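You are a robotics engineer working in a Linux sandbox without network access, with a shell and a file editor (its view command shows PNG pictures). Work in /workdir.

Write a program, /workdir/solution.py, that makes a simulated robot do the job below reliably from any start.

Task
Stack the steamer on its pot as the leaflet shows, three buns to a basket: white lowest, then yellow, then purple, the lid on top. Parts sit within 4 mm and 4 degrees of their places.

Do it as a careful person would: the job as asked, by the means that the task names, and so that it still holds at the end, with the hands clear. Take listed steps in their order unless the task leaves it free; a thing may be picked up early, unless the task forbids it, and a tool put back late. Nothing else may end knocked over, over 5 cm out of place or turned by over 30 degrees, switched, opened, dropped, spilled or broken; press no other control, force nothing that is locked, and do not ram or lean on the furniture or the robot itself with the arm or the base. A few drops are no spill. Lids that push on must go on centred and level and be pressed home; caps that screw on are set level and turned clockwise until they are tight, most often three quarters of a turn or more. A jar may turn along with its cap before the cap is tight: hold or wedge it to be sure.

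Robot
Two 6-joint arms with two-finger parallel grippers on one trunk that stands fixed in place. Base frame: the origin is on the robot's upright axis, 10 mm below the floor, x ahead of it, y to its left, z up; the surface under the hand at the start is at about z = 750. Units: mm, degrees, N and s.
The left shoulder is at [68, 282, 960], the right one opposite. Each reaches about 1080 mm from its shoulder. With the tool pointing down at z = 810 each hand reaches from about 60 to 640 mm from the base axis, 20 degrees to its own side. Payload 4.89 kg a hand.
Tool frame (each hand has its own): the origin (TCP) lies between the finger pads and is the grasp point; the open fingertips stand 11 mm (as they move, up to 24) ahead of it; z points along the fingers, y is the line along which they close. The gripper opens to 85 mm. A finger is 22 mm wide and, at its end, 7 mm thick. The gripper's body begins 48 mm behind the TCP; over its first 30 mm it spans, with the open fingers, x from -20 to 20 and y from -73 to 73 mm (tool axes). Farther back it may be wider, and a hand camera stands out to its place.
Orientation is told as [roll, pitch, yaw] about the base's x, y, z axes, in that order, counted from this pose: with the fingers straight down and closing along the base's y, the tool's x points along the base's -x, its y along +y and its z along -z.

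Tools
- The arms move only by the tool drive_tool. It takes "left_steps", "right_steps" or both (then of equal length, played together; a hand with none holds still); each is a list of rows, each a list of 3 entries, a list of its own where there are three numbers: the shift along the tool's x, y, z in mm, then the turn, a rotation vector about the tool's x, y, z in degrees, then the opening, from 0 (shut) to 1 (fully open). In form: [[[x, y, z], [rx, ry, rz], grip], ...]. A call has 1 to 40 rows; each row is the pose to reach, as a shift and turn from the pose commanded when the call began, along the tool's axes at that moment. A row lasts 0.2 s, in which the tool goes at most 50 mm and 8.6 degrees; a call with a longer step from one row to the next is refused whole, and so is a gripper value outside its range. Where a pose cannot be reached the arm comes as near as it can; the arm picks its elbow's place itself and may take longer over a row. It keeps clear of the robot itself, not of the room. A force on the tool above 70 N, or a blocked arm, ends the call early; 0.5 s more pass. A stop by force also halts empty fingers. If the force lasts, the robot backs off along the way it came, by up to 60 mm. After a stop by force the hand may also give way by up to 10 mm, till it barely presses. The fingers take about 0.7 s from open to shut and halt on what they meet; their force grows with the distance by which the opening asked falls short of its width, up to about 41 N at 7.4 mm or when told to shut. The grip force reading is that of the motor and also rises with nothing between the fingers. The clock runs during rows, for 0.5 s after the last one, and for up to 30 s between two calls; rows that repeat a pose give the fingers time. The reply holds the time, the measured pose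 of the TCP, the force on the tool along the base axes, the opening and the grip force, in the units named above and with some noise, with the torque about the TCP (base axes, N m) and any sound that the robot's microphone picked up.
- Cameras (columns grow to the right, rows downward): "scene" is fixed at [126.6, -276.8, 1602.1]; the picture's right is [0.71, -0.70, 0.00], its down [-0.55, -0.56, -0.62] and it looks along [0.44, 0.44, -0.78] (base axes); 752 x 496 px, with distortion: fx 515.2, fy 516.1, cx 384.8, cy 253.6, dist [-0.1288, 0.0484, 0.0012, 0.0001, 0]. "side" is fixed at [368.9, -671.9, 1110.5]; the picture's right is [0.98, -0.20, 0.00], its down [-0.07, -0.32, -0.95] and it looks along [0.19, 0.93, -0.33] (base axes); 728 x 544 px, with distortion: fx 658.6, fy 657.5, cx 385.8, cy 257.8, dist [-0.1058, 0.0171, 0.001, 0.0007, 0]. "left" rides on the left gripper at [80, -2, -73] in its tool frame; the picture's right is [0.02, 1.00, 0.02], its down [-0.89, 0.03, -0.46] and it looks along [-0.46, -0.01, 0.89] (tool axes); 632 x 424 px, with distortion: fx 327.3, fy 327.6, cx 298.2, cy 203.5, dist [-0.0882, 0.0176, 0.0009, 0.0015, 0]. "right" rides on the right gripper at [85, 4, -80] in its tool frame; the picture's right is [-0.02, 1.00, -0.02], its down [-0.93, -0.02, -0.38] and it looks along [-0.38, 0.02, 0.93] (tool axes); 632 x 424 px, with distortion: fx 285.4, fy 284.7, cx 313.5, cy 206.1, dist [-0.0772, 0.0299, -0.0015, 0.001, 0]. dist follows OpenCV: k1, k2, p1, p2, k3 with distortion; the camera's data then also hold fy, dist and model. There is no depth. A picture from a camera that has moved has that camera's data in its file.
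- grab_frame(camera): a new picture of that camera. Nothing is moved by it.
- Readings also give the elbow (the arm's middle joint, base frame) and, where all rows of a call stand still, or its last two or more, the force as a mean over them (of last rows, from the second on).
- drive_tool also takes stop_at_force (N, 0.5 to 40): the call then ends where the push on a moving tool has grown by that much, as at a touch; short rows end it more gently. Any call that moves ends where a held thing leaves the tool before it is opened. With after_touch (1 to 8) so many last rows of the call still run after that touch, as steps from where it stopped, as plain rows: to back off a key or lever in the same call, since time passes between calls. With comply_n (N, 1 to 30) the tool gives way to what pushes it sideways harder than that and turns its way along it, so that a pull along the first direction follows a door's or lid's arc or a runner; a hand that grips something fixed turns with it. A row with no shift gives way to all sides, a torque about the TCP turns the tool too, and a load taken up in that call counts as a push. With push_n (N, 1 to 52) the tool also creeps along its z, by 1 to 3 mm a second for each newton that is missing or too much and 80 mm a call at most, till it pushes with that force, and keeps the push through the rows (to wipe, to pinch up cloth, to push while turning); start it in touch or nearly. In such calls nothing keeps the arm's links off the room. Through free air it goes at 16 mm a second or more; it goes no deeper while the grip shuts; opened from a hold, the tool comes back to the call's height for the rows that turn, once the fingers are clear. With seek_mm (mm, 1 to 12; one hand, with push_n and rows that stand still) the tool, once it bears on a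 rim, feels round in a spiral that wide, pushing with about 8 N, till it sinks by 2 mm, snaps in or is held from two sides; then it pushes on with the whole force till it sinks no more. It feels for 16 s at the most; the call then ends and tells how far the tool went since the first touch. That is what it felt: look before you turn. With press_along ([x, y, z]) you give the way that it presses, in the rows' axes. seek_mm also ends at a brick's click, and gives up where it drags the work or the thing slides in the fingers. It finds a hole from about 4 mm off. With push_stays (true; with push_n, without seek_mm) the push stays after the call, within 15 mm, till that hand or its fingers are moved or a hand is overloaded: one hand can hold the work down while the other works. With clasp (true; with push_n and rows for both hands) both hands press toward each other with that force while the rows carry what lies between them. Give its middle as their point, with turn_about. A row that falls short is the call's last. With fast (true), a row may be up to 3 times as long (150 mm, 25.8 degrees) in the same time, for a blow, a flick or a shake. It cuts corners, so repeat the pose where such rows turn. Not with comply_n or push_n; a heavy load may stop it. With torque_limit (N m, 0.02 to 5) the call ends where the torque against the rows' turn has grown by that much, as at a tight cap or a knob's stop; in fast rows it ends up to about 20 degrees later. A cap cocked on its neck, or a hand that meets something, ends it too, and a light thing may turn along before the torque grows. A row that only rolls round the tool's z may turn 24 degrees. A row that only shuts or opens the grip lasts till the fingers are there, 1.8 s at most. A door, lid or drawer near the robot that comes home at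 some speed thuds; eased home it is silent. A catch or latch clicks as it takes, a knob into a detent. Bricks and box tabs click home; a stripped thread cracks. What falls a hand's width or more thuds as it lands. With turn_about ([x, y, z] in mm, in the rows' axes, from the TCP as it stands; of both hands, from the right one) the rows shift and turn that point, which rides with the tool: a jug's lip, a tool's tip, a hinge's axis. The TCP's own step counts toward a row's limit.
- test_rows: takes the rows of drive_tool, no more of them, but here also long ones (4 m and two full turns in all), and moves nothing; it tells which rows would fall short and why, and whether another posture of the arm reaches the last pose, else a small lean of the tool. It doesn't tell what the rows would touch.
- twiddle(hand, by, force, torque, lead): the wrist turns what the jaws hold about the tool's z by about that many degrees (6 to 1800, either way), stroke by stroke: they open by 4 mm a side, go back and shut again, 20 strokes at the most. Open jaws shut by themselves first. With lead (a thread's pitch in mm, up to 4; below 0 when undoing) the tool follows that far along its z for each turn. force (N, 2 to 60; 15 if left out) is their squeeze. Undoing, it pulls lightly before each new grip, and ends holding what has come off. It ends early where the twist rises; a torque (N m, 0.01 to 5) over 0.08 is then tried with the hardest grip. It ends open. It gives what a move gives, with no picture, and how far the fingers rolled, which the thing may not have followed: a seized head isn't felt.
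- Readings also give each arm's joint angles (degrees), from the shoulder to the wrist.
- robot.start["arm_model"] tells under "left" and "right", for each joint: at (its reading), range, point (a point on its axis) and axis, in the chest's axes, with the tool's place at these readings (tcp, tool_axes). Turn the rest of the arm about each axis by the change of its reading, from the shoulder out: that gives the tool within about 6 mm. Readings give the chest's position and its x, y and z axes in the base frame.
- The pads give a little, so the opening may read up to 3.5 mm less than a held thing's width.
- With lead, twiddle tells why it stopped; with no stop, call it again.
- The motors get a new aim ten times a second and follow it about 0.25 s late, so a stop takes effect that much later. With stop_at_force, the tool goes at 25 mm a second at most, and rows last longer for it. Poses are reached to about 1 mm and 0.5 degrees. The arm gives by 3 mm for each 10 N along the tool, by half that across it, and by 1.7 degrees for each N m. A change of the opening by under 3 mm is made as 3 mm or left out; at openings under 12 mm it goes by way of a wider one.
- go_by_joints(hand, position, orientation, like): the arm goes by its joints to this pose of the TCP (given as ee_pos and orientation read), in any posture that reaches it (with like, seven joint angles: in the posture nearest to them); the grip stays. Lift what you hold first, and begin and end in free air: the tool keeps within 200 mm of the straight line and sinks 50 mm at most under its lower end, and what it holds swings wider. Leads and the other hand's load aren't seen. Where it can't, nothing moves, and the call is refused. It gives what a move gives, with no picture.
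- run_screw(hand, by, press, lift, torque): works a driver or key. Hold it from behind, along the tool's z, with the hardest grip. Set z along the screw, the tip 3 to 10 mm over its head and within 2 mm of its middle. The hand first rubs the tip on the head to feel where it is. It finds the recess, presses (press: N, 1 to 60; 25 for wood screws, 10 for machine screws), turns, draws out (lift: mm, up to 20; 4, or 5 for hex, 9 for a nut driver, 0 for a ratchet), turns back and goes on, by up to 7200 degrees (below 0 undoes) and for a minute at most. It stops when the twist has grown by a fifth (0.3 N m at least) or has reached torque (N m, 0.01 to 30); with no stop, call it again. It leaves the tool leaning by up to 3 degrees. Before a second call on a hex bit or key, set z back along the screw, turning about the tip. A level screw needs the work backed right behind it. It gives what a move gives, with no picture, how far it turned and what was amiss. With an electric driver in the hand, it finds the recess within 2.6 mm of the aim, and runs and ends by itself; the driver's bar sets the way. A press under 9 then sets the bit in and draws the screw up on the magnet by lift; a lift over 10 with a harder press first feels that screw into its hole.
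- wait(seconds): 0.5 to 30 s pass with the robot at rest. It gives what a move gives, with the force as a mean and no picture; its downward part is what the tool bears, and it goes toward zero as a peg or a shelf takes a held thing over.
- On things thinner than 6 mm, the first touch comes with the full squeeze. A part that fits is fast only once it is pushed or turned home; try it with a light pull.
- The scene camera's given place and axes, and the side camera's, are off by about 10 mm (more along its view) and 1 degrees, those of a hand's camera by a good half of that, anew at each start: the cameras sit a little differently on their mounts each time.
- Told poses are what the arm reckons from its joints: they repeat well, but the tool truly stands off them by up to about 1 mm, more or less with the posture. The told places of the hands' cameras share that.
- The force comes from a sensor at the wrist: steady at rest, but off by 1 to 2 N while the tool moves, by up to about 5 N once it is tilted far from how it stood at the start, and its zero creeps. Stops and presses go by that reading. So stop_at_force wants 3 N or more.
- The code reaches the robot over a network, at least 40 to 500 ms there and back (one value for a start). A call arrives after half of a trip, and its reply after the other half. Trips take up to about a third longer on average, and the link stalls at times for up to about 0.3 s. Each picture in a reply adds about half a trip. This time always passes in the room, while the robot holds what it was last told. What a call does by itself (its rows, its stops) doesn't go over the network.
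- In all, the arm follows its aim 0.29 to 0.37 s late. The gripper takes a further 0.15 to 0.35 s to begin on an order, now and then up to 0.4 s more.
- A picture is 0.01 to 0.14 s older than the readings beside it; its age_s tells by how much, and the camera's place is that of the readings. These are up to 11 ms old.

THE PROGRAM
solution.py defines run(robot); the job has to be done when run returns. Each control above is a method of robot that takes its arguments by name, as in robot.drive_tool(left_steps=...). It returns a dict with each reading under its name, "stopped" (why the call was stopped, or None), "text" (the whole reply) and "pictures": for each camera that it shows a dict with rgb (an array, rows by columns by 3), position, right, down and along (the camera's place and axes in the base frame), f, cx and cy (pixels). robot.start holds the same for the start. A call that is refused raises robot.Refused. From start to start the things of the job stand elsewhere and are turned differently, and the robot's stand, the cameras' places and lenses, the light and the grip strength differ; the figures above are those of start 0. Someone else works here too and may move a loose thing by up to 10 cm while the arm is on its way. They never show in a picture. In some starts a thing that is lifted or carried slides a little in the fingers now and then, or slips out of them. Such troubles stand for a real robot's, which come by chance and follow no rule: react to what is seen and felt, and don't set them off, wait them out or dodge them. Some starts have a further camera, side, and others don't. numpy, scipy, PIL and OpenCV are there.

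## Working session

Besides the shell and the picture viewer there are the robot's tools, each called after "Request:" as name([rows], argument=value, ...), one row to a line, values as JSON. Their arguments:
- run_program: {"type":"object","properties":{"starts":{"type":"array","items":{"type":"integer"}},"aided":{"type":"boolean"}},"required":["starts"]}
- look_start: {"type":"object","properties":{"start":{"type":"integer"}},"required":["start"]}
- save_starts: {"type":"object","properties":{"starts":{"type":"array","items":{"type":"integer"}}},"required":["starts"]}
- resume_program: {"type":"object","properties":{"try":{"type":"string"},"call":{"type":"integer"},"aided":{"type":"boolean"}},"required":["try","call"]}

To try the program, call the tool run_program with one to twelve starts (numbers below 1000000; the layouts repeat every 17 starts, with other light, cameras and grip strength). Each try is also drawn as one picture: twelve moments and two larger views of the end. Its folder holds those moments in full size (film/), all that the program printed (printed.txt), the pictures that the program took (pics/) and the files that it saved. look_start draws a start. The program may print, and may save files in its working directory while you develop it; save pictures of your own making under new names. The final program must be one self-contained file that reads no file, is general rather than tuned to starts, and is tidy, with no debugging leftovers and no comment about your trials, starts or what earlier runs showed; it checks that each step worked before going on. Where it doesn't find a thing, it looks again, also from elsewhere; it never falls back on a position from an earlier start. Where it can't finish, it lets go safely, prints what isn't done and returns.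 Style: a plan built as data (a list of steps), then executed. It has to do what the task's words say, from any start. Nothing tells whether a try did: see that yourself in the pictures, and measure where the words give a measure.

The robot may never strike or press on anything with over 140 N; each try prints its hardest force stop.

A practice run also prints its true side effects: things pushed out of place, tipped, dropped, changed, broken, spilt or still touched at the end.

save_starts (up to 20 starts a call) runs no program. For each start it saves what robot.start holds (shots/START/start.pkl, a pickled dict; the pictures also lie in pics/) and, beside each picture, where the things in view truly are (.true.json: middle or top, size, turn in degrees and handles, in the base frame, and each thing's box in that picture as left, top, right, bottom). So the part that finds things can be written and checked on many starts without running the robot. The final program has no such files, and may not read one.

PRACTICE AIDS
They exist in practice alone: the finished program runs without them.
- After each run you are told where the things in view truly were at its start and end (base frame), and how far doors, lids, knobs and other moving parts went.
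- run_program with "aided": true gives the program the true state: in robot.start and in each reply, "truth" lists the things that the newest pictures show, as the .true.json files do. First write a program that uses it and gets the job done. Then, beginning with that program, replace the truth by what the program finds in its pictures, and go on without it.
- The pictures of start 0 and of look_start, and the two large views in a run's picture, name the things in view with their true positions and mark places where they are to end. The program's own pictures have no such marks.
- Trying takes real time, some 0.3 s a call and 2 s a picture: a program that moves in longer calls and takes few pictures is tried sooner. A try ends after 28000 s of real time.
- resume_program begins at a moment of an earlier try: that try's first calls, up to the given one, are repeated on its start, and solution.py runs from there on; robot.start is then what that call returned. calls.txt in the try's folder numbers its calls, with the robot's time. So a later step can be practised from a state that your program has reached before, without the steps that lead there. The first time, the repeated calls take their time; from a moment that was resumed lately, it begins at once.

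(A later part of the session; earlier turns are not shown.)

```bash
cd /workdir && cat src/g_arm.py src/h_space.py
```

```text
# ---------------------------------------------------------------- arms

class Setback(Exception):
    """An attempt at a step has gone wrong; the step may be tried afresh."""


@dataclass
class Posture:
    slack: float        # reach to spare, mm
    twist: float        # last joint
    bearing: float      # direction of the arm's plane
    joints: np.ndarray  # elbow and the three wrist joints
    exposure: float     # how far the arm stands out beside or behind the shoulder, where no camera looks
    possible: bool


class Arm:
    """One arm with its gripper and hand camera."""

    def __init__(self, robot, side):
        self.robot, self.side, self.reply = robot, side, robot.start
        model = robot.start['arm_model'][side]
        point, axis = np.array(model['point']), np.array(model['axis'])
        self.base = point[0] + robot.start['chest position']
        self.upper = norm(np.cross(point[3] - point[1], axis[1]))
        self.fore = norm(np.cross(point[4] - point[3], axis[1]))
        self.sidestep = (point[5] - point[0]) @ axis[1]
        self.wrist = abs((point[6] - point[5]) @ axis[5])
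        self.tool = abs((model['tcp'] - point[5]) @ axis[6])
        self.outward = np.sign(self.base[1])
        self.asked_opening = min(self.opening, FULL_OPENING)
        self.camera_error = None
        self.held = None  # the thing in the fingers, posed in the tool's frame
        self.failures = []  # poses at which a grasp went wrong
        view = View(robot.start['pictures'].get(side) or self.picture())
        self.mount = self.pose.inverse() @ Pose(view.pos, view.axes)

    @property
    def pose(self):
        return Pose(np.array(self.reply[self.side + '_ee_pos'], float),
                    tool_axes(*self.reply[self.side + '_orientation']))

    @property
    def opening(self):
        return self.reply[self.side + '_opening']

    def load(self, pose=None):
        """The held thing in the base frame, now or with the tool at this pose."""
        return self.held.at((pose or self.pose) @ self.held.pose)

    def hold(self, thing):
        self.held = thing.at(self.pose.inverse() @ thing.pose)

    def picture(self):
        return self.robot.grab_frame(camera=self.side)['pictures'][self.side]

    def look(self, other=None):
        """A new view of the hand camera, with the fingers, and the other arm if given, masked."""
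        view = View(self.picture())
        if self.camera_error is not None:
            view = view.corrected(self.camera_error)
        for box in finger_boxes(self.opening):
            view.hide(self.pose.place(box_corners(box)), 20 if self.camera_error is None else 5)
        if other:
            for middle, radius in zip(*other.spheres(other.pose, other.opening)):
                view.hide_ball(middle, max(radius, 6.0))
            if other.held:
                view.hide(other.load().shell())
        return view

    def aiming(self, target, distance, axes):
        """The tool pose with these axes whose camera looks straight at the target."""
        return Pose(target - axes @ (self.mount.pos + distance * self.mount.axis), axes)

    def posture(self, pose):
        """Inverse kinematics, elbow up."""
        third = pose.pos - self.tool * pose.axis
        span = max(apart(third, self.base), abs(self.sidestep) + 1)
        bearing = heading(third - self.base) - math.degrees(math.asin(self.sidestep / span))
        ahead, across = toward(bearing), toward(bearing + 90)
        link = unit(ahead * -pose.axis[2] + UP * (pose.axis @ ahead))
        second = third - self.wrist * link
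        first = second - self.sidestep * across
        out, up = (first - self.base) @ ahead, first[2] - self.base[2]
        reach = math.hypot(out, up)
        bend = (reach ** 2 + self.upper ** 2 - self.fore ** 2) / (2 * reach * self.upper)
        rise = math.atan2(up, out) + math.acos(min(1.0, bend))
        elbow = self.base + self.upper * (math.cos(rise) * ahead + math.sin(rise) * UP)
        twist = math.degrees(math.atan2(-link @ pose.axes[:, 1], -link @ pose.axes[:, 0]))
        slack = self.upper + self.fore - reach
        outside = [self.outward * (elbow - self.base)[1], self.outward * (first - self.base)[1],
                   (self.base - elbow)[0]]
        return Posture(slack, twist, bearing, np.array([elbow, first, second, third]),
                       exposure=np.maximum(outside, 0) @ [1.0, 0.3, 0.2],
                       possible=slack > 3 and out > 150 and abs(twist) < 168)

    def within_reach(self, pose):
        """The pose, drawn in towards the shoulder if the arm is too short for it."""
        for _ in range(8):
            posture = self.posture(pose)
            if posture.slack > 3:
                break
            pose = pose.shifted(toward(posture.bearing) * (posture.slack - 4))
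        return pose

    def spheres(self, pose, opening=FULL_OPENING, held=None):
        """Middles and radii of spheres that stand for the hand, the arm and a held thing."""
        hand, load = hand_spheres(opening), held.shell() if held else np.zeros((0, 3))
        elbow, first, second, third = self.posture(pose).joints
        inward = second - first
        parts = [(pose.place(hand[:, :3]), hand[:, 3]), (pose.place(load), 0.0),
                 ([pose.place(self.mount.pos - 12 * self.mount.axis)], 30.0),
                 (np.linspace(self.base, elbow, 6) + inward, 60.0), ([elbow + inward], 88.0),
                 (np.linspace(elbow, first, 6), 55.0), ([first, second, third], 70.0)]
        return np.vstack([m for m, _ in parts]), np.concatenate([np.broadcast_to(r, len(m)) for m, r in parts])

    def line(self, start, end, pace=1.0):
        """One pose per row from start to end, eased, turning the way the last joint allows."""
        first, last = (Rotation.from_matrix(p.axes @ FINGERS_DOWN).as_euler('xyz', degrees=True)
                       for p in (start, end))
        before, after = self.posture(start), self.posture(end)
        unwound = after.twist + after.bearing - before.twist - before.bearing
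        turn, shift = last - first, end.pos - start.pos
        turn[2] = unwound + wrap(turn[2] - unwound)
        degrees = math.sqrt(turn @ turn + abs(turn[0] * turn[2]))
        for count in itertools.count(int(max(norm(shift) / ROW_SHIFT, degrees / ROW_TURN) / pace)):
            steps = np.r_[0.0, 0.5, np.ones(count), 0.5]
            poses = [self.within_reach(Pose(start.pos + share * shift, tool_axes(*(first + share * turn))))
                     for share in np.cumsum(steps) / steps.sum()]
            if norm(np.diff([pose.pos for pose in poses], axis=0)).max() <= ROW_SHIFT:
                return poses[1:]

    def drive(self, rows, **options):
        self.reply = self.robot.drive_tool(**{self.side + '_steps': rows}, **options)
        return self.reply['stopped']

    def follow(self, poses, opening=None, **options):
        """Pass through the poses, one per row. Returns why it stopped early, if it did."""
        if opening is not None:
            self.asked_opening = opening
        while poses:
            back, rows = self.pose.inverse(), []
            for pose in poses[:40]:
                step = back @ pose
                turn = spin_vector(step.axes)
                if rows and norm(turn) > 160:
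                    break
                rows.append([step.pos.tolist(), turn.tolist(), self.asked_opening / FULL_OPENING])
            poses = poses[len(rows):]
            stopped = self.drive(rows, **options)
            if stopped:
                return stopped
        return None

    def move(self, *waypoints, opening=None, pace=1.0):
        """Move through free air."""
        legs = zip((self.pose,) + waypoints, waypoints)
        poses = [pose for leg in legs for pose in self.line(*leg, pace)]
        stopped = self.follow(poses + poses[-1:], opening)
        if stopped:
            raise Setback(f'the {self.side} hand was stopped: {stopped}')
        if norm(self.pose.pos - self.within_reach(waypoints[-1]).pos) > 12:
            raise Setback(f'the {self.side} hand fell short')

    def feel(self, pose, force, pace=0.11):
        """Creep to the pose; tells whether a touch ended the move."""
        return bool(self.follow(self.line(self.pose, pose, pace), stop_at_force=force))

    def grip(self, opening):
        self.asked_opening = opening
        self.drive([[[0, 0, 0], [0, 0, 0], opening / FULL_OPENING]] * 3)


# ---------------------------------------------------------------- room to move

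def crowding(gaps, wanted):
    """A cost that grows as gaps fall short of what is wanted, and steeply once they close."""
    return float(np.sum(np.maximum(wanted - gaps, 0) ** 2 + 60 * np.maximum(1.5 - gaps, 0)))


def sphere_gap(a, b):
    return (cdist(a[0], b[0]) - a[1][:, None] - b[1]).min()


class Obstacles:
    """What a hand has to keep clear of: parts, points of clutter, and the table."""

    def __init__(self, things, clutter, table):
        self.things, self.clutter, self.table = things, cKDTree(clutter), table

    def without(self, thing):
        return Obstacles([t for t in self.things if norm(t.middle - thing.middle) > 1], self.clutter.data, self.table)

    def gaps(self, middles, radii):
        """The least gap between the spheres and each obstacle."""
        gaps = [(thing.distances(middles) - radii).min() for thing in self.things]
        gaps.append((self.clutter.query(middles, distance_upper_bound=120)[0] - radii - 10).min())
        gaps.append((middles[:, 2] - radii)[radii > 0].min() - self.table - 8)
        return np.array(gaps)

    def clear_height(self, arm, pose):
        """The lowest height, from the pose's own up, at which the arm and its load have room."""
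        options = []
        for z in np.arange(pose.pos[2], max(pose.pos[2] + 1, self.table + HEADROOM), 25.0):
            gap = self.gaps(*arm.spheres(arm.within_reach(pose.at_height(z)), held=arm.held)).min()
            options.append((gap - 0.01 * z, z))
            if gap > 25:
                break
        return max(options)[1]

    def route(self, arm, goal):
        """Waypoints to the goal, over whatever lies between. A load is carried no higher than need be."""
        ends = [arm.pose.pos[2], goal.pos[2]]
        start, end = (pose.at_height(min(ends) if arm.held else max(ends)) for pose in (arm.pose, goal))
        line = [start] + arm.line(start, end)[:-1] + [end]
        heights = np.array([self.clear_height(arm, pose) for pose in line])
        heights[[0, -1]] = np.maximum(heights[[0, -1]], ends)
        heights = maximum_filter(heights, 3)
        heights = np.minimum(np.maximum.accumulate(heights), np.maximum.accumulate(heights[::-1])[::-1])
        bends = abs(np.r_[heights[0] - ends[0], np.diff(heights, 2), heights[-1] - ends[1]]) > 1
        return [arm.within_reach(line[k].at_height(heights[k])) for k in np.flatnonzero(bends)] + [goal]


# ---------------------------------------------------------------- grasps

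@dataclass(frozen=True)
class Handling:
    """How a kind of part is taken: where it is pinched, and how the hand may lean."""
    radius: float
    height: float
    width: float
    depth: float   # how far the fingertips pass the pinched place
    play: float    # extra opening on the way in
    hover: float   # height from which it is approached
    leans: tuple


HANDLING = {'basket': Handling(WALL_RADIUS, 52.0, 11.5, 17.0, 24.0, 70.0, (0, 12, 24, 33, 42, 50)),
            'lid': Handling(0.0, KNOB_HEIGHT, 2 * KNOB_RADIUS, 10.0, 26.0, 55.0, (0, 15, 30, 40, 48, 55)),
            **dict.fromkeys(BUNS, Handling(0.0, BUN_WAIST, 2 * BUN_RADIUS, 7.0, 14.0, 75.0, (0, 10, 20, 30, 42)))}
RELEASE_PLAY = 7.0
ANGLES = np.arange(0, 360, 15)
TURNS = [Pose(np.zeros(3), spin(UP * angle)) for angle in ANGLES]

# Cost of letting a bun go at a tilt: it falls upright, stays on its side, or rolls onto its top.
TILT_COST = {0: 0, 35: 15, 48: 70, 56: 350, 88: 350, 98: 130, 112: 130, 124: 350}


@dataclass
class Grasp:
    arm: Arm
    pick: Pose
    place: Pose
    cost: float


def holds(thing, leans):
    """Yields the leans and tool poses, in the thing's frame, that pinch it across its y axis."""
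    handling = HANDLING[thing.kind]
    for lean in sorted({side * lean for lean in leans for side in (1, -1)}, key=abs):
        axes = tool_axes(0, lean, 0)
        back = tip_length(handling.width * thing.scale) - handling.depth * (1 - abs(lean) / 200)
        for y in {handling.radius, -handling.radius}:
            yield lean, Pose(np.array([0, y, handling.height]) * thing.scale - back * axes[:, 2], axes)


def pose_cost(arm, pose, height, opening, obstacles):
    """How awkward it is to come down to a pose from that height."""
    posture = arm.posture(pose)
    if not posture.possible:
        return math.inf
    above = arm.posture(pose.at_height(height))
    failures = sum(norm(pose.pos - bad.pos) < 40 and norm(spin_vector(pose.axes.T @ bad.axes)) < 25
                   for bad in arm.failures)
    return (crowding(obstacles.gaps(*arm.spheres(pose, opening)), 9.0) + 60 * failures
            + 2 * max(25 - posture.slack, 0) + max(15 - above.slack, 0)
            + 0.4 * above.exposure + 12 * (posture.twist / 170) ** 2)


def best_grasp(arm, thing, goal, obstacles):
    """The arm's least awkward way to take the thing and set it on the goal."""
    handling, best = HANDLING[thing.kind], Grasp(arm, None, None, math.inf)
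    width, height = handling.width * thing.scale, goal.pos[2] + handling.height + handling.hover
    rest, crossed = obstacles.without(thing), (ANGLES[:, None] - ANGLES) % 180 != 0
    for lean, hold in holds(thing, handling.leans):
        if 0.7 * abs(lean) > best.cost:
            break
        picks, places = ([frame @ turn @ hold for turn in TURNS] for frame in (thing.pose, goal))
        costs = np.add.outer([pose_cost(arm, pose, height, width + handling.play, obstacles) for pose in picks],
                             [pose_cost(arm, pose, height, width + RELEASE_PLAY, rest)
                              if arm.posture(pose.at_height(height)).slack > 12 else math.inf for pose in places])
        costs += 0.7 * abs(lean)
        if thing.kind == 'basket':
            costs[crossed] = math.inf
        i, j = np.unravel_index(costs.argmin(), costs.shape)
        if costs[i, j] < best.cost:
            best = Grasp(arm, picks[i], places[j], costs[i, j])
    return best



def righting_grasp(arm, bun, spots, obstacles):
    """The arm's best way to take an upset bun and lay it on one of the spots, turned towards upright."""
    handling, rest = HANDLING[bun.kind], obstacles.without(bun)
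    opening, picks, places = handling.width * bun.scale + handling.play, [], []

    def rated(foot, hold, among):
        poses = [Pose(foot) @ turn @ hold for turn in TURNS]
        return [(pose_cost(arm, pose, pose.pos[2] + handling.hover, opening, among), pose) for pose in poses]

    free = [spot for spot in spots if all(apart(spot, t.middle) > t.radius + 35 for t in rest.things)]
    free.sort(key=lambda spot: apart(spot, np.median(spots, 0)))
    for lean, hold in holds(bun, (0, 15, 30, 45, 60)):
        picks += [(cost + 0.3 * abs(lean), pose)
                  for cost, pose in rated(bun.middle - UP * (BUN_WAIST + 2), hold, obstacles)]
        places += sorted(((cost + 0.3 * abs(lean) + 20 * rank, pose) for rank, spot in enumerate(free[:3])
                          for cost, pose in rated(spot + 6 * UP, hold, rest)), key=lambda option: option[0])[:1]
    best = Grasp(arm, None, None, math.inf)
    for (taking, pick), (laying, place) in itertools.product(picks, places):
        axis = bun.pose.axis @ pick.axes
        tilt = angle_between(place.axes @ axis, UP)
        slant = np.interp(abs(axis[1]), [0, 0.3, 0.7, 1], [0, 30, 250, 60])
        cost = taking + laying + slant + np.interp(tilt, list(TILT_COST), list(TILT_COST.values()))
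        if cost < best.cost:
            best = Grasp(arm, pick, place, cost)
    return best
```

```bash
cd /workdir && cat src/k_job.py
```

```text
# ---------------------------------------------------------------- the job

class Job:
    """What is known about the table, and the actions that change it."""

    def __init__(self, robot):
        self.arms = {side: Arm(robot, side) for side in ('right', 'left')}
        self.table = ROUGH_TABLE
        self.pot = None
        self.tiers = 0           # how many baskets, and the lid, lie on the pot
        self.sway = np.zeros(3)  # how far the top tier stands off the pot's axis
        self.done = set()        # the steps that pictures have confirmed
        self.judged = set()      # the slots that have been measured before
        self.loose = []          # the parts that are not in their places yet
        self.spots = None        # where the parts first stood: places that bear a thing and have room
        self.clutter = np.zeros((0, 3))
        self.surveys = 0
        self.unsure = True
        self.inspector = None    # the arm whose camera last measured the stack
        self.origin = None       # where the held part was picked up

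    # ------------------------------------------------------------ knowledge

    def target(self, step):
        """The step's part as it is to sit in the stack; a new tier comes as near to the pot's axis as it can."""
        place = UP * (SEAT['pot'] + SEAT['basket'] * (step.tier - 1))
        if step.kind in BUNS:
            place = place + UP * BASKET_FLOOR + toward(step.slot) * SLOT_RADIUS
        pose = self.pot.pose @ Pose(place * self.pot.scale, spin(UP * step.slot))
        sway = max(norm(self.sway) - SEAT_PLAY * (step.tier > self.tiers), 0) * unit(self.sway)
        return Thing(step.kind, pose.shifted(sway), self.pot.scale)

    @property
    def stack(self):
        return [self.pot] + [self.target(step) for step in self.done] if self.pot else []

    @property
    def summit(self):
        return self.target(COVERS[self.tiers - 1]) if self.tiers else self.pot

    @property
    def todo(self):
        return [step for step in PLAN if step not in self.done]

    def on_stack(self, thing):
        return apart(thing.middle, self.pot.middle) < self.pot.radius

    @property
    def obstacles(self):
        return Obstacles(self.stack + [t for t in self.loose if t.is_bun or not t.doubtful], self.clutter, self.table)

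    def other(self, arm):
        return next(other for other in self.arms.values() if other is not arm)

    # ------------------------------------------------------------ getting about

    def travel(self, arm, goal, opening=None, watched=False):
        """Take a hand to the goal; the other one makes way, or turns to watch the stack."""
        waypoints = self.obstacles.route(arm, goal)
        path = [pose for leg in zip([arm.pose] + waypoints, waypoints) for pose in arm.line(*leg)]
        swept = [np.concatenate(part) for part in zip(*(
            arm.spheres(pose, held=arm.held) for pose in path + [goal.raised(-80)]))]
        other = self.other(arm)
        if watched or sphere_gap(other.spheres(other.pose), swept) < 40:
            self.stand_aside(other, swept, watched)
        arm.move(*waypoints, opening=opening, pace=0.7 if arm.held else 1.0)

    def stand_aside(self, arm, swept, watching):
        options, obstacles = [], self.obstacles
        for x, y in itertools.product(range(380, 741, 60), range(70, 561, 70)):
            place = np.array([x, y * arm.outward, self.table + 320])
            pose, cost = Pose(place, FINGERS_DOWN), 0.0
            if watching:
                pose = Pose(place, tool_axes(0, -33, heading(self.pot.middle - place)))
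                cost = 0.3 * abs(apart(self.pot.middle, place) - 220)
            posture, spheres = arm.posture(pose), arm.spheres(pose)
            if posture.possible:
                gap = sphere_gap(spheres, swept)
                cost += crowding(np.r_[gap - 30, obstacles.gaps(*spheres)], 30) - 0.25 * min(gap, 160)
                options.append((cost + posture.exposure, pose))
        goal = min(options, key=lambda option: option[0])[1]
        arm.move(*obstacles.route(arm, goal), opening=FULL_OPENING)

    # ------------------------------------------------------------ looking

    def calibrate(self, arm):
        centre, views = np.array([520.0, arm.outward * 80, self.table]), []
        for angles, distance, offset in CALIBRATION_VIEWS:
            self.travel(arm, arm.aiming(centre + [*offset, 0], distance, tool_axes(*angles)), FULL_OPENING)
            views.append(arm.look())
        error, table, agreeing = calibrate(views, centre)
        if agreeing < 150:
            raise Setback(f'the {arm.side} camera saw too little of the table')
        arm.camera_error = error
        self.table = table if self.other(arm).camera_error is None else (table + self.table) / 2

    def survey(self):
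        """Look over the whole table, each time from slightly other places, and find every part anew."""
        offset = toward(137.5 * self.surveys) * [70, 30, 0] * min(self.surveys, 1)
        self.surveys += 1
        views, clouds = [], []
        for side, arm in self.arms.items():
            if arm.camera_error is None:
                self.calibrate(arm)
            for row in SURVEY_VIEWS[side]:
                for x, y, roll, pitch in row:
                    self.travel(arm, Pose(offset + [x, y, self.table + 345], tool_axes(roll, pitch, 0)), FULL_OPENING)
                    views.append(arm.look(self.other(arm)))
                clouds += [stereo_points(*pair) for pair in zip(views[-len(row):], views[1 - len(row):])]
        self.take_stock(views)
        cells = solid_cells(clouds)
        self.clutter = cells[(cells[:, 2] > self.table + 25) & (cells[:, 2] < self.table + 300)]
        for thing in self.stack + self.loose:
            if not thing.doubtful:
                self.explain_clutter(thing)
        self.unsure, self.inspector = False, None

    def explain_clutter(self, thing):
        """Drop the points of clutter that belong to a known part."""
        near = apart(self.clutter, thing.middle) < thing.radius
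        self.clutter = self.clutter[~near & (thing.distances(self.clutter) > (15 if thing.is_bun else 30))]

    def take_stock(self, views):
        centre, half = np.array([750.0, 150.0, self.table]), 700
        if self.pot is None:
            pots = recognise('pot', views, centre, half, 1.0, growth=5)
            if not pots:
                raise Setback('the pot was not seen')
            parts = pots[:1] + recognise('basket', views, centre + 6 * UP, half, pots[0].scale, growth=3)
            turn = spin(UP * 180 * (pots[0].pose.axes[0, 1] < 0))
            self.pot = replace(pots[0].turned(turn), scale=np.mean([part.scale for part in parts]))
        else:
            self.count_tiers(views)
        for view in views:
            view.hide(np.vstack([self.pot.shell(), self.summit.shell()]), 1)
        found = []
        for kind, needed in Counter(step.kind for step in self.todo).items():
            things = [thing for thing in recognise(kind, views, centre + 6 * UP, half, self.pot.scale, lenient=True)
                      if not self.on_stack(thing)]
            sure = [thing for thing in things if not thing.doubtful]
            found += sure if len(sure) >= needed else things
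        if self.spots is None:
            self.loose = distinct(found)
            self.spots = np.array([thing.pose.pos for thing in [self.pot] + self.loose if not thing.doubtful])
        else:
            self.loose = [self.recall(thing) for thing in distinct(found)]

    def recall(self, thing):
        """A bun that has stayed in its place lies as it did; any other may have rolled over."""
        if not thing.is_bun:
            return thing
        return next((old for old in self.loose if old.kind == thing.kind and apart(old.middle, thing.middle) < 4),
                    replace(thing, doubtful=True))

    def count_tiers(self, views):
        """Find the stack again; a part may have fallen onto it or off it."""
        before = self.tiers
        for self.tiers in range(min(before + 1, len(COVERS)), max(before - 2, -1), -1):
            seen = self.find_again(self.summit, views, 250)
            if seen is not None:
                self.done = {step for step in self.done if step.tier <= self.tiers}
                if lies_level(seen, self.summit):
                    self.follow_stack(seen)
                return
        self.tiers = before
        raise Setback('the stack was not seen')

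    def find_again(self, thing, views, half=130):
        """The thing as the views show it, where it was or nearby; None if they do not."""
        again = confirmed(fit(thing, views, shift=4, rise=0.7 if thing.is_bun else 3), views, expected=True)
        found = [again] if again else self.strangers(thing, views, half)
        return next((new for new in found if abs(new.middle[2] - thing.middle[2]) < 22), None)

    def strangers(self, thing, views, half, lenient=False):
        """What the views show of a thing's kind round it, nearest first, without the other known parts."""
        others = [t for t in self.stack + self.loose
                  if t.kind == thing.kind and not t.doubtful and apart(t.middle, thing.middle) > 5]
        found = recognise(thing.kind, views, thing.upright().pose.pos, half, thing.scale, lenient=lenient)
        return sorted((new for new in found if all(norm(new.middle - t.middle) > 15 for t in others)),
                      key=lambda new: apart(new.middle, thing.middle))

    def see_summit(self, views):
        seen = self.find_again(self.summit, views)
        if seen is None:
            raise Setback('the top of the stack was not seen')
        return seen

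    def follow_stack(self, seen):
        """Bring the stack up to date from its topmost part. A small shift is play between the tiers."""
        shift = seen.middle - self.summit.middle
        if seen.kind == 'pot' or has_moved(seen, self.summit):
            self.pot = self.pot.at(self.pot.pose.shifted(shift)).turned(spin(UP * misturn(seen, self.summit)))
        else:
            self.pot = self.pot.at(self.pot.pose.raised(shift[2]))
            self.sway = self.sway + shift * [1, 1, 0]

    def overview(self, arm, thing):
        """Two views down onto a thing."""
        views, bearing = [], arm.posture(Pose(thing.top, FINGERS_DOWN)).bearing
        for roll in (-12, 12):
            poses = [arm.within_reach(arm.aiming(thing.top, 200, tool_axes(roll, pitch, bearing)))
                     for pitch in (12, 2, -8, -18)]
            goal = next((pose for pose in poses if arm.posture(pose).slack > 12), poses[-1])
            self.travel(arm, goal, FULL_OPENING)
            views.append(arm.look())
        return views

    def look_round(self, thing):
        """Close views of a thing from above and from those sides where there is room."""
        arm = self.arms['left' if thing.middle[1] > self.pot.middle[1] + 60 else 'right']
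        bearing = arm.posture(Pose(thing.middle, FINGERS_DOWN)).bearing
        obstacles, rest, views = self.obstacles, self.obstacles.without(thing), []
        open_air = np.linspace(arm.base, self.spots, 12)
        for side, slant in ((-80, -20), (0, -20), (0, 22), (80, -20)):
            options = []
            for turn, steeper, farther in itertools.product((0, -20, 20, -40, 40), (0, 12, 24), (0, 60, 120)):
                axes = tool_axes(0, slant + steeper, bearing + side + turn)
                pose = arm.within_reach(arm.aiming(thing.middle, 180 + thing.radius + farther, axes))
                posture, eye = arm.posture(pose), pose.place(arm.mount.pos)
                if posture.possible and obstacles.gaps(*arm.spheres(pose)).min() > 22:
                    hidden = rest.gaps(np.linspace(thing.middle, eye, 20)[3:], np.full(17, 15.0)).min()
                    astray = apart(open_air, posture.joints[-1]).min()
                    options.append((0.3 * abs(turn) + steeper + 0.15 * farther + 3 * max(-hidden, 0)
                                    + 0.4 * posture.exposure + max(astray - 130, 0), pose))
            cost, pose = min(options, key=lambda option: option[0], default=(math.inf, None))
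            if cost < 120:
                self.travel(arm, pose, FULL_OPENING)
                views.append(arm.look(self.other(arm)))
        return views

    def examine(self, thing):
        """Settle whether a doubtful thing is a part, and how it lies."""
        views = self.look_round(thing)
        self.loose.remove(thing)
        if len(views) < 2:
            views += self.overview(self.arms['left' if thing.middle[1] > 0 else 'right'], thing)
        guesses = [thing] + self.strangers(thing, views, thing.radius + 70, lenient=True)[:1]
        best = max((fit_any_way_up(guess, views) for guess in guesses), key=lambda t: t.support)
        if confirmed(best, views, expected=best.is_bun):
            self.loose.append(replace(confirmed(best, views, expected=True), doubtful=False))
            self.explain_clutter(best)

    def inspect(self, arm):
        """Look at the top tier, and count as done only what sits in its place."""
        views = self.overview(arm, self.summit)
        seen, self.inspector = self.see_summit(views), arm
        steps = [step for step in PLAN if step.tier == self.tiers]
        self.done -= set(steps)
        self.loose = [thing for thing in self.loose if not self.on_stack(thing)]
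        if self.tiers and not is_seated(seen, self.summit):
            self.loose.append(seen)
            return
        self.follow_stack(seen)
        self.done.update(steps[:1])
        if len(steps) > 1:
            self.check_buns(steps[1:], views)

    def check_buns(self, steps, views):
        floor = self.summit.place(UP * BASKET_FLOOR)
        buns = list(filter(self.on_stack, recognise(steps[0].kind, views, floor, 90, self.pot.scale, lenient=True)))
        outside = sum(thing.kind == steps[0].kind and not thing.doubtful for thing in self.loose)
        for count, bun in enumerate(buns, outside):
            step = min(steps, key=lambda s: apart(bun.middle, self.target(s).middle))
            if bun.support > 0.55 and fills_slot(bun, self.target(step), 3.2 if step in self.judged else 2.6):
                self.done.add(step)
            elif not bun.doubtful or count < len(steps):
                astray = norm(bun.middle - self.target(step).middle) > 8
                self.loose.append(replace(bun, doubtful=bun.doubtful or astray))
            if not bun.doubtful:
                self.judged.add(step)

    # ------------------------------------------------------------ handling

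    def parts_for(self, step):
        """The parts that a step can use. One that lies on the stack comes before all others."""
        while True:
            things = [thing for thing in self.loose if thing.kind == step.kind]
            things = list(filter(self.on_stack, things)) or things
            if not things:
                raise Setback('the part was not seen')
            sure = [thing for thing in things if not thing.doubtful]
            if sure:
                return sorted(sure, key=lambda thing: apart(thing.middle, self.pot.middle))
            self.examine(max(things, key=lambda thing: thing.support))

    def choose(self, step):
        """The part to use for a step, and the grasp for it.

        A bun that is already in the basket is passed on to a slot that is hard to reach otherwise.
        """
        sources = [(thing, None) for thing in self.parts_for(step)]
        if step.kind in BUNS and not any(thing.is_upset or self.on_stack(thing) for thing, _ in sources):
            sources += [(self.target(s), s) for s in PLAN[:PLAN.index(step)] if s.kind == step.kind]
        options, goal, obstacles = [], self.target(step).pose, self.obstacles
        sides = ('right', 'left') if step.kind in BUNS else ('left', 'right')
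        for side, (thing, vacated) in itertools.product(sides, sources):
            if thing.is_upset:
                grasp = righting_grasp(self.arms[side], thing, self.spots, obstacles)
            else:
                grasp = best_grasp(self.arms[side], thing, goal, obstacles)
            options.append((grasp.cost + 15 * sides.index(side) + 40 * bool(vacated), thing, vacated, grasp))
            if options[-1][0] < 40:
                break
        cost, thing, vacated, grasp = min(options, key=lambda option: option[0])
        if cost > 1200:
            raise Setback('no hand can get at the part')
        if vacated:
            self.done.remove(vacated)
            self.loose.append(thing)
        return thing, grasp

    def approach(self, step):
        """Hover over a part for the step until a fresh picture agrees with the plan."""
        for _ in range(4):
            thing, grasp = self.choose(step)
            arm, handling = grasp.arm, HANDLING[step.kind]
            self.travel(arm, grasp.pick.raised(handling.hover), handling.width * thing.scale + handling.play)
            views, largest = [arm.look()], 0.0
            hold = thing.pose.inverse() @ grasp.pick
            for near in self.loose:
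                if near is thing or (not near.doubtful and near.distances(grasp.pick.pos[None])[0] < 60):
                    again = self.find_again(near, views)
                    if again is None and near is thing:
                        raise Setback('the part is no longer where it was')
                    if again is not None:
                        change = norm(again.shell() - near.shell()).max()
                        near.pose, near.doubtful = again.pose, near.is_bun and change > 12
                        largest = max(largest, change)
            if largest < 7:
                return thing, replace(grasp, pick=thing.pose @ hold)
        raise Setback('the part does not stay in one place')

    def pick_up(self, thing, grasp):
        arm, handling = grasp.arm, HANDLING[thing.kind]
        arm.move(grasp.pick.raised(40), pace=0.5)
        if arm.feel(grasp.pick, 6.0):
            if arm.pose.pos[2] - grasp.pick.pos[2] > 4:
                arm.failures.append(grasp.pick)
                raise Setback('the fingers met something on the way down')
            arm.move(arm.pose.raised(3))
        arm.grip(0.0)
        if not -4.5 - 10 * thing.is_upset < arm.opening - handling.width * thing.scale < 4.5:
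            raise Setback(f'the fingers closed to {arm.opening:.0f} mm')
        arm.hold(thing)
        self.loose.remove(thing)
        self.origin = thing.pose
        if self.on_stack(thing) and not thing.is_bun:
            self.tiers -= 1
        arm.move(arm.pose.raised(handling.hover), pace=0.4)

    def check_hold(self, arm):
        """Measure how the part sits in the fingers. Returns the view, with the part masked."""
        view, load = arm.look(), arm.load()
        if not has_part(arm):
            raise Setback('the part has left the fingers')
        if load.is_bun:
            steady, slid = fit(load, [view], 0.8, 0.8), fit(load, [view], 6, 6)
            seen = slid if slid.support > max(steady.support + 0.2, 0.55) else steady
        else:
            seen = max(fit(load, [view], 2.5, 2.5, 2.5), fit(load, [view], 6, 6, 9), key=lambda t: t.support)
        if seen.support > 0.5:
            arm.hold(seen)
        elif not load.is_bun:
            raise Setback('the part was not seen in the fingers')
        view.hide(arm.load().shell())
        return view

    def set_down(self, step, grasp):
        arm, handling = grasp.arm, HANDLING[step.kind]
        covers, watcher = not arm.held.is_bun, self.other(arm)
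        self.travel(arm, grasp.place.raised(handling.hover), watched=covers)
        view = self.check_hold(arm)
        seen = None if covers else self.find_again(self.summit, [view])
        if seen:
            self.follow_stack(seen)
        else:
            if not covers:
                self.stand_aside(watcher, arm.spheres(arm.pose), watching=True)
            seen = self.see_summit([watcher.look(arm)])
            if has_moved(seen, self.summit):
                self.follow_stack(seen)
        above = seating(arm, self.target(step).pose)
        if apart(above.pos, arm.pose.pos) > 15:
            self.travel(arm, above.raised(handling.hover))
        arm.move(above.raised(handling.hover - 20), pace=0.5)
        if arm.feel(above.raised(14), 6.0):
            raise Setback('the part met something on the way down')
        self.check_hold(arm)
        seat = seating(arm, self.target(step).pose)
        arm.move(seat.raised(12), pace=0.3)
        if not arm.feel(seat.raised(-9), 4.0, pace=0.03):
            raise Setback('nothing bears the part')
        if arm.pose.pos[2] - seat.pos[2] > (5.5 if covers else 10):
            raise Setback('the part does not go home')
        self.tiers += covers
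        self.release(arm)

    def lay_aside(self, arm, pose):
        """Lay the held part on the table, where it will be looked at again before it is used."""
        self.travel(arm, pose.raised(60))
        if not (arm.feel(pose.raised(15), 6.0) or arm.feel(pose.raised(-25), 4.0, pace=0.04)):
            raise Setback('nothing bears the part')
        self.loose.append(replace(arm.load(), doubtful=True))
        self.release(arm)

    def release(self, arm):
        handling = HANDLING[arm.held.kind]
        arm.grip(arm.opening + (RELEASE_PLAY + 1 if arm.held.is_bun else handling.play))
        arm.held = None
        arm.move(arm.pose.raised(handling.hover), pace=0.4)

    def attempt(self, step):
        thing, grasp = self.approach(step)
        self.pick_up(thing, grasp)
        if thing.is_upset:
            self.lay_aside(grasp.arm, grasp.place)
        else:
            self.set_down(step, grasp)
            self.inspect(grasp.arm)

    def advance(self):
        """Make sure of how things stand, then try the first step that is not done."""
        if self.unsure:
            self.free_hands()
            self.survey()
        if self.inspector is None or (self.todo[0] in COVERS and self.inspector.side != 'left'):
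            self.inspect(self.arms['left'])
        if self.todo:
            self.attempt(self.todo[0])

    def free_hands(self):
        """Put back what is held, and lift the hands clear."""
        for arm in self.arms.values():
            if has_part(arm):
                self.lay_aside(arm, self.origin @ arm.held.pose.inverse())
            arm.held = None
            arm.grip(min(arm.opening + 8, FULL_OPENING))
            arm.move(arm.pose.at_height(max(arm.pose.pos[2], self.table + 330)), pace=0.5)


def has_part(arm):
    return arm.held is not None and arm.opening > 0.5 * HANDLING[arm.held.kind].width


def misturn(thing, target):
    """How far a thing is turned from a target that looks the same after half a turn."""
    return wrap(heading(thing.pose.axes[:, 0]) - heading(target.pose.axes[:, 0]), 180)


def has_moved(thing, target):
    return apart(thing.middle, target.middle) > 6


def lies_level(thing, target):
    return thing.tilt < 1.8 and abs(thing.middle[2] - target.middle[2]) < 4.0


def is_seated(thing, target):
    """Whether a basket or lid has gone home. If it is level but far off, the whole stack was moved."""
    return lies_level(thing, target) and (abs(misturn(thing, target)) < 2.5 or has_moved(thing, target))


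def fills_slot(bun, target, tolerance):
    return apart(bun.middle, target.middle) < tolerance and abs(bun.middle[2] - target.middle[2]) < 5.0


def seating(arm, goal):
    """The tool pose that sets the held thing level on the goal."""
    level = arm.load() if arm.held.is_bun else arm.load().upright()
    if level.kind == 'basket':
        level = level.turned(spin(-UP * misturn(level, level.at(goal))))
    return Pose(goal.pos, level.pose.axes) @ arm.held.pose.inverse()


def run(robot):
    job, tries = Job(robot), Counter()
    while job.todo and tries[job.todo[0]] < ATTEMPTS:
        step = job.todo[0]
        tries[step] += 1
        try:
            job.advance()
        except (Setback, robot.Refused) as trouble:
            print(f'{step}: {trouble}')
            job.unsure = True
    try:
        job.free_hands()
    except (Setback, robot.Refused) as trouble:
        print(f'clearing the hands: {trouble}')
    print('Not done: ' + ', '.join(map(str, job.todo)) if job.todo else 'The steamer is stacked.')
```

```bash
cd /workdir && cat dev_trace.py dev_drop.py dev_room.py lib.py ed.py tr.sh lm.py lc.py room.py t13.py
```

```text
import pickle, traceback, time as _time
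np.set_printoptions(suppress=True,precision=1,linewidth=200)
class Recorder:
    def __init__(s, robot):
        s.r=robot; s.start=robot.start; s.Refused=robot.Refused; s.log=[]; s.truth=[]; s.t=0; s.lines=[]
    def say(s,*a): s.lines.append(f'{len(s.log)} {s.t:.0f}s '+' '.join(f'{x:.2f}' if isinstance(x,float) else str(x) for x in a))
    def __getattr__(s, name):
        def call(**kw):
            r=getattr(s.r,name)(**kw); s.t=r.get('time_s',s.t)
            q=dict(r); q['pictures']={c:{**p,'rgb':cv2.imencode('.png',p['rgb'])[1]} for c,p in r.get('pictures',{}).items()}
            s.log.append((name,kw,q))
            if name=='grab_frame': s.truth=r.get('truth',[])
            if r.get('stopped') and 'as much as' not in r['stopped']: s.say('STOP',r['stopped'])
            for l in r.get('text','').split('\n'):
                if l and name!='grab_frame' and not l.startswith(('left_','right_','time_s','chest','stop')) and 'joints allow' not in l: s.say('TEXT',l[:200])
            return r
        return call
    def err(s,th):
        T=[t for t in s.truth if 'centre' in t and 'board' not in t['name'] and th.kind in t['name']]
        if not T: return ''
        c=th.place(UP*HEIGHT[th.kind]/2); t=min(T,key=lambda t:norm(c-t['centre']))
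        return f"| err {c-t['centre']} tilt {th.tilt:.1f}/{t['tilt']}"+(f" yaw {wrap(heading(th.pose.axes[:,0])-t['yaw'],180):.1f}" if th.kind in('pot','basket') else '')
_run=run
def _rpy(p): return Rotation.from_matrix(p.axes@FINGERS_DOWN).as_euler('xyz',degrees=True).round()
def run(robot):
    rec=Recorder(robot); G=globals(); states={}
    def hook(owner,name,after=None,before=None):
        f=owner[name] if owner is G else getattr(owner,name,None)
        if f is None: return
        def g(*a,**k):
            b=before(*a,**k) if before else None
            r=f(*a,**k)
            if after: after(r,b,*a,**k)
            return r
        if owner is G: G[name]=g
        else: setattr(owner,name,g)
    def snap(j): states[len(rec.log)]=dict(table=j.table,clutter=j.clutter,cal={h:a.camera_error for h,a in j.arms.items()},things=[(t.kind,t.pose.pos,t.pose.axes,t.scale) for t in j.stack+j.loose+[a.load() for a in j.arms.values() if a.held]])
    G['print']=lambda *a:rec.say('PRINT',*a)
    hook(Job,'attempt',before=lambda j,s:(rec.say('== ',s,s.slot),snap(j)))
    hook(Job,'survey',lambda r,b,j:(snap(j),rec.say('survey',j.table,round(j.pot.scale*1000),j.pot.pose.pos,''.join(sorted(t.kind[0].upper() if t.doubtful else t.kind[0] for t in j.loose)),len(j.clutter))))
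    hook(Job,'choose',lambda r,b,*a:rec.say('choose',r[0].middle.round(),r[1].arm.side,round(r[1].cost),_rpy(r[1].pick),_rpy(r[1].place)))
    hook(Job,'examine',lambda r,b,j,t:rec.say('examine',t.kind,t.middle.round(),t.support,*(('->',j.loose[-1].support,rec.err(j.loose[-1])) if len(j.loose)==b else ['REJECT'])),lambda j,t:(snap(j),len(j.loose))[1])
    hook(Job,'approach',lambda r,b,*a:rec.say('approach',r[0].middle,rec.err(r[0])))
    hook(Job,'check_hold',lambda r,b,j,a:(snap(j),rec.say('hold',a.held.middle-b.middle,spin_vector(a.held.pose.axes@b.pose.axes.T),a.held.support,rec.err(a.load()))),lambda j,a:(snap(j),a.held)[1])
    hook(Job,'stand_aside',lambda r,b,j,a,sw,w:rec.say('aside',a.side,a.pose.pos.round(),round(sphere_gap(a.spheres(a.pose),sw)),round(a.posture(a.pose).exposure)))
    hook(Job,'find_again',lambda r,b,j,t,*a,**k:rec.say(' again',t.kind,*((r.middle-t.middle,r.support,rec.err(r)) if r else ['NONE'])))
    for nm in('is_seated','fills_slot'): hook(G,nm,lambda r,b,t,g,*a:(norm(t.middle-g.middle)<20 or not t.is_bun) and rec.say('sits' if r else 'MISSED',t.kind,t.middle-g.middle,t.support,misturn(t,g) if t.kind=='basket' else '',rec.err(t)))
    hook(Arm,'feel',lambda r,b,a,p,*x,**k:rec.say('feel',r,a.pose.pos-p.pos,np.array(a.reply[a.side+'_force'])-b),lambda a,*x,**k:a.reply[a.side+'_force'])
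    hook(Arm,'grip',lambda r,b,a,o:rec.say('grip',float(o),a.opening,a.reply[a.side+'_finger_force'],np.array(a.reply[a.side+'_force'])-b),lambda a,*x,**k:a.reply[a.side+'_force'])
    try:
        if 'dev_before' in G: dev_before(rec)
        _run(rec)
    except Exception: rec.say('CRASH',traceback.format_exc())
    finally:
        pickle.dump((rec.start,rec.log),open('log.pkl','wb')); pickle.dump(states,open('states.pkl','wb'))
        open('trace.txt','w').write('\n'.join(rec.lines)+'\n')

def dev_before(rec):
    """practice only: let chosen parts fall in mid-air, as a slip would"""
    pick=Job.pick_up; n=[0]; rng=np.random.default_rng(int(rec.start['left_ee_pos'][0]*10))
    def f(j,thing,grasp):
        pick(j,thing,grasp); step=j.todo[0]; a=grasp.arm
        if thing.is_upset or step in seen or PLAN.index(step) not in WHICH: return
        seen.add(step); goal=grasp.place.raised(HANDLING[thing.kind].hover); W=j.obstacles.route(a,goal)
        path=[p for leg in zip([a.pose]+W,W) for p in a.line(*leg,.7)]
        swept=[np.concatenate(part) for part in zip(*(a.spheres(p,held=a.held) for p in path))]; o=j.other(a)
        if sphere_gap(o.spheres(o.pose),swept)<40: j.stand_aside(o,swept,False)
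        k=int(rng.uniform(0,.9)*len(path)); back=a.pose.inverse(); rows=[]
        if k>3: a.follow(path[:k-3]); path=path[k-3:]; back=a.pose.inverse()
        a.follow(path[:5],opening=85); a.grip(0)
        rec.say('PRINT DROP',thing.kind,round(a.pose.pos[2]-j.table),round(apart(a.pose.pos,j.pot.middle)))
        raise Setback('dropped')
    seen=set(); Job.pick_up=f
WHICH=(0,1,2,4,5,6,9,12)

_before=globals().get('dev_before')
def dev_before(rec):
    R=Arm(rec,'right'); home=R.pose
    for P,yaw in (([600,-300,1100],90),([400,-300,1100],80)):
        R.move(Pose(np.array(P,float),tool_axes(0,-88,yaw))); R.look()
    R.move(home.at_height(1100),home)
    if _before: _before(rec)
import glob,pickle,time,sys
exec(compile(''.join(open(f).read() for f in sorted(glob.glob('/workdir/src/*.py'))),'/workdir/all.py','exec'))
open('/workdir/all.py','w').write(''.join(open(f).read() for f in sorted(glob.glob('/workdir/src/*.py'))))
np.set_printoptions(suppress=True,precision=2,linewidth=170)
def mkview(s,err=None):
    v=View(s['pic'])
    if err is not None: v=v.corrected(err)
    for h in ('left','right'):
        r=s['read']; p=np.array(r[h+'_ee_pos']); R=tool_axes(*r[h+'_orientation'])
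        if h==s['cam']:
          for b in finger_boxes(r[h+'_opening']):
            v.hide(p+np.array(list(itertools.product(*b)))@R.T, 4 if err is not None else 18)
    return v
def grid_img(ims,nc,name='v/m.png'):
    ims=list(ims)
    while len(ims)%nc: ims.append(ims[0]*0)
    cv2.imwrite(name,np.clip(np.vstack([np.hstack(ims[i:i+nc]) for i in range(0,len(ims),nc)]),0,255).astype(np.uint8)[...,::-1])
def crop(v,P,half,size=400,gain=1.3,draw=None):
    """virtual camera looking at P, upright, half-width in mm"""
    a=unit(P-v.pos); r=unit(np.cross(a,UP)) if abs(a[2])<.97 else unit(np.cross(a,[1,0,0.])); d=np.cross(a,r)
    g=(np.arange(size)-size/2)*2*half/size
    uv=v.project(P+g[None,:,None]*r+g[:,None,None]*d).astype(np.float32)
    im=np.clip(cv2.remap(v.rgb,uv,None,cv2.INTER_CUBIC)*gain,0,255).astype(np.uint8)
    for Q,col in (draw or []):
        Q=np.reshape(Q,(-1,3))-v.pos; Q=Q*(norm(P-v.pos)/(Q@a))[:,None]
        for q in Q: cv2.circle(im,(int(round(q@r*size/2/half+size/2)),int(round(q@d*size/2/half+size/2))),1,col,-1)
    return im
def ring(r,z,n=36): 
    a=np.arange(n)*2*np.pi/n; return np.c_[r*np.cos(a),r*np.sin(a),np.full(n,z)]
import os
from truth import truth
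class Replay:
    """feeds a logged run's pictures to Arm.look()"""
    def __init__(s,d):
        s.dir=sorted(glob.glob('/workdir/runs/'+d))[-1]; s.start,s.log=pickle.load(open(s.dir+'/log.pkl','rb')); s.n=int(s.dir.split('start')[-1])
        s.arms={h:Arm(s,h) for h in('left','right')}
        s.calls=[i+1 for i,(n,kw,r) in enumerate(s.log) if n=='grab_frame' and kw['camera'] in s.arms]
        f=s.dir+'/cal.pkl'
        if os.path.exists(f):
            s.cal=pickle.load(open(f,'rb'))
            for h in s.arms: s.arms[h].camera_error=s.cal[h][0]
        f=s.dir+'/states.pkl'
        if os.path.exists(f):
            s.states=pickle.load(open(f,'rb'))
            for h in s.arms: s.arms[h].camera_error=s.states[max(s.states)]['cal'][h] if s.states else None
    def state(s,call): return s.states[max(k for k in s.states if k<=call)]
    def things(s,call): return [Thing(k,Pose(p,a),sc) for k,p,a,sc in s.state(call)['things']]
    def side(s,call): return s.log[call-1][1]['camera']
    def grab_frame(s,camera):
        p=s.log[s.i][2]['pictures'][camera]
        return {'pictures':{camera:p if p['rgb'].ndim==3 else {**p,'rgb':cv2.imdecode(p['rgb'],1)}}}
    def view(s,call,other=False):
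        s.i=call-1; a=s.arms[s.side(call)]
        for b in s.arms.values(): b.reply=next((r for n,kw,r in s.log[:call][::-1] if 'left_ee_pos' in r),s.start)
        return a.look([b for b in s.arms.values() if b is not a][0] if other else None)
    def truth(s,call): return s.log[call-1][2].get('truth',[])
def kind_of(t):
    n=t['name']
    return n.split()[1] if 'frozen' in n else n.split()[-1] if n.split()[-1] in('pot','basket','lid') else None
def true_thing(t):
    k=kind_of(t); s=t['size'][1]/223 if k=='pot' else t['size'][0]/(42.4 if k in BUNS else 160)
    return Thing(k,Pose(np.array(t['centre'])-UP*HEIGHT[k]*s/2,spin([0,0,t['yaw']])),s)
def sub(f,a,b,n=1):
    f='/workdir/src/'+f; s=open(f).read()
    assert s.count(a)>=1,(f,a); assert n!=1 or s.count(a)==1,('many',f,a)
    open(f,'w').write(s.replace(a,b))

def block(f,a,b,new):
    f='/workdir/src/'+f; s=open(f).read(); i=s.index(a); j=s.index(b,i) if b else len(s); open(f,'w').write(s[:i]+new+s[j:])
#!/bin/bash
for d in /workdir/runs/$1*; do echo "## $(basename $d) $(tail -1 $d/trace.txt | cut -d' ' -f1,2)"; grep -E "${2:-PRINT|STOP|TEXT|MISSED|CRASH|NONE|survey|examine|Error|File}" $d/trace.txt | grep -v 'is stacked' | cut -c1-${3:-150} | head -${4:-25}; done
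from lib import *
R=Replay(sys.argv[1]); K=R.calls; sc=float(sys.argv[3]); ims=[]
for i in eval(sys.argv[2]):
    if i not in K: continue
    v=R.view(i,True); im=(v.rgb-12)*1.2
    edge=cv2.morphologyEx(v.free,cv2.MORPH_GRADIENT,np.ones((2,2)))>0; im[edge]=(0,255,255)
    im=cv2.resize(np.clip(im,0,255).astype(np.uint8),(int(632*sc),int(424*sc)),interpolation=cv2.INTER_CUBIC if sc>1 else cv2.INTER_AREA)
    cv2.putText(im,f"{i} {R.side(i)}",(5,15),0,.5,(255,255,0),1); ims.append(im)
grid_img(ims,int(sys.argv[4]))
import sys,pickle,glob
st,L=pickle.load(open(sorted(glob.glob('/workdir/runs/'+sys.argv[1]))[-1]+'/log.pkl','rb'))
for i in range(int(sys.argv[2]),int(sys.argv[3])+1):
    n,kw,r=L[i-1]
    if n=='grab_frame': print(i,'look',kw['camera']); continue
    h='left' if 'left_steps' in kw else 'right'
    print(i,h,len(kw.get(h+'_steps',[])),r['time_s'],r[h+'_ee_pos'],r[h+'_orientation'],r[h+'_force'],r[h+'_opening'],[round(x) for x in r[h+'_joint angles']],r['text'].split('time_s')[0][:230].replace('\n',' '))
from lib import *
ims=[]; sc=float(sys.argv[2])
for d in sorted(glob.glob('runs/'+sys.argv[1]+'*')):
    R=Replay(d[5:])
    for c in R.calls[:2][eval(sys.argv[3])]:
        im=np.clip((R.view(c).rgb[::-1,::-1]-12)*1.4,0,255).astype(np.uint8); im=cv2.resize(im,None,fx=sc,fy=sc,interpolation=cv2.INTER_AREA); cv2.putText(im,str(R.n%17),(5,25),0,.8,(255,255,0),2); ims.append(im)
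grid_img(ims,int(sys.argv[4]),'v/room.png')
from lib import *
R=Replay('006_start19')
def rp(p): return Rotation.from_matrix(p.axes@FINGERS_DOWN).as_euler('xyz',degrees=True)[1:].round()
for n in eval(sys.argv[1]):
    T=[true_thing(t) for t in truth(n) if kind_of(t)]; pot=[t for t in T if t.kind=='pot'][0]; s=pot.scale
    loose=[t for t in T if t is not pot]; stack=[pot]; out=[]; t0=time.time()
    for st in PLAN:
        p=UP*(70+52*(st.tier-1))+(toward(st.slot)*36+13*UP)*(st.kind in BUNS)
        goal=Pose(pot.place(p),pot.pose.axes@spin(UP*st.slot))
        th=min([t for t in loose if t.kind==st.kind],key=lambda t:apart(t.middle,pot.middle))
        ob=Obstacles(loose+stack,np.zeros((0,3)),pot.pose.pos[2])
        G=[best_grasp(a,th,goal,ob) for a in R.arms.values()]; g=min(G,key=lambda g:g.cost+30*((g.arm.side=='left')==th.is_bun))
        if g.pick is None: out.append('NONE'); continue
        w=HANDLING[th.kind].width*s
        out.append(f"{st.kind[0]}{g.arm.side[0].upper()} c{g.cost:.0f} l{rp(g.pick)[0]:.0f} "+(f"g{ob.gaps(*g.arm.spheres(g.place,w+7)).min():.0f}" if th.is_bun else f"s{g.arm.posture(g.pick).slack:.0f} e{g.arm.posture(g.pick).exposure:.0f} g{ob.gaps(*g.arm.spheres(g.pick,w+24)).min():.0f}"))
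        loose.remove(th); stack.append(th.at(goal))
    print(n,round(time.time()-t0),'|'.join(out))
```

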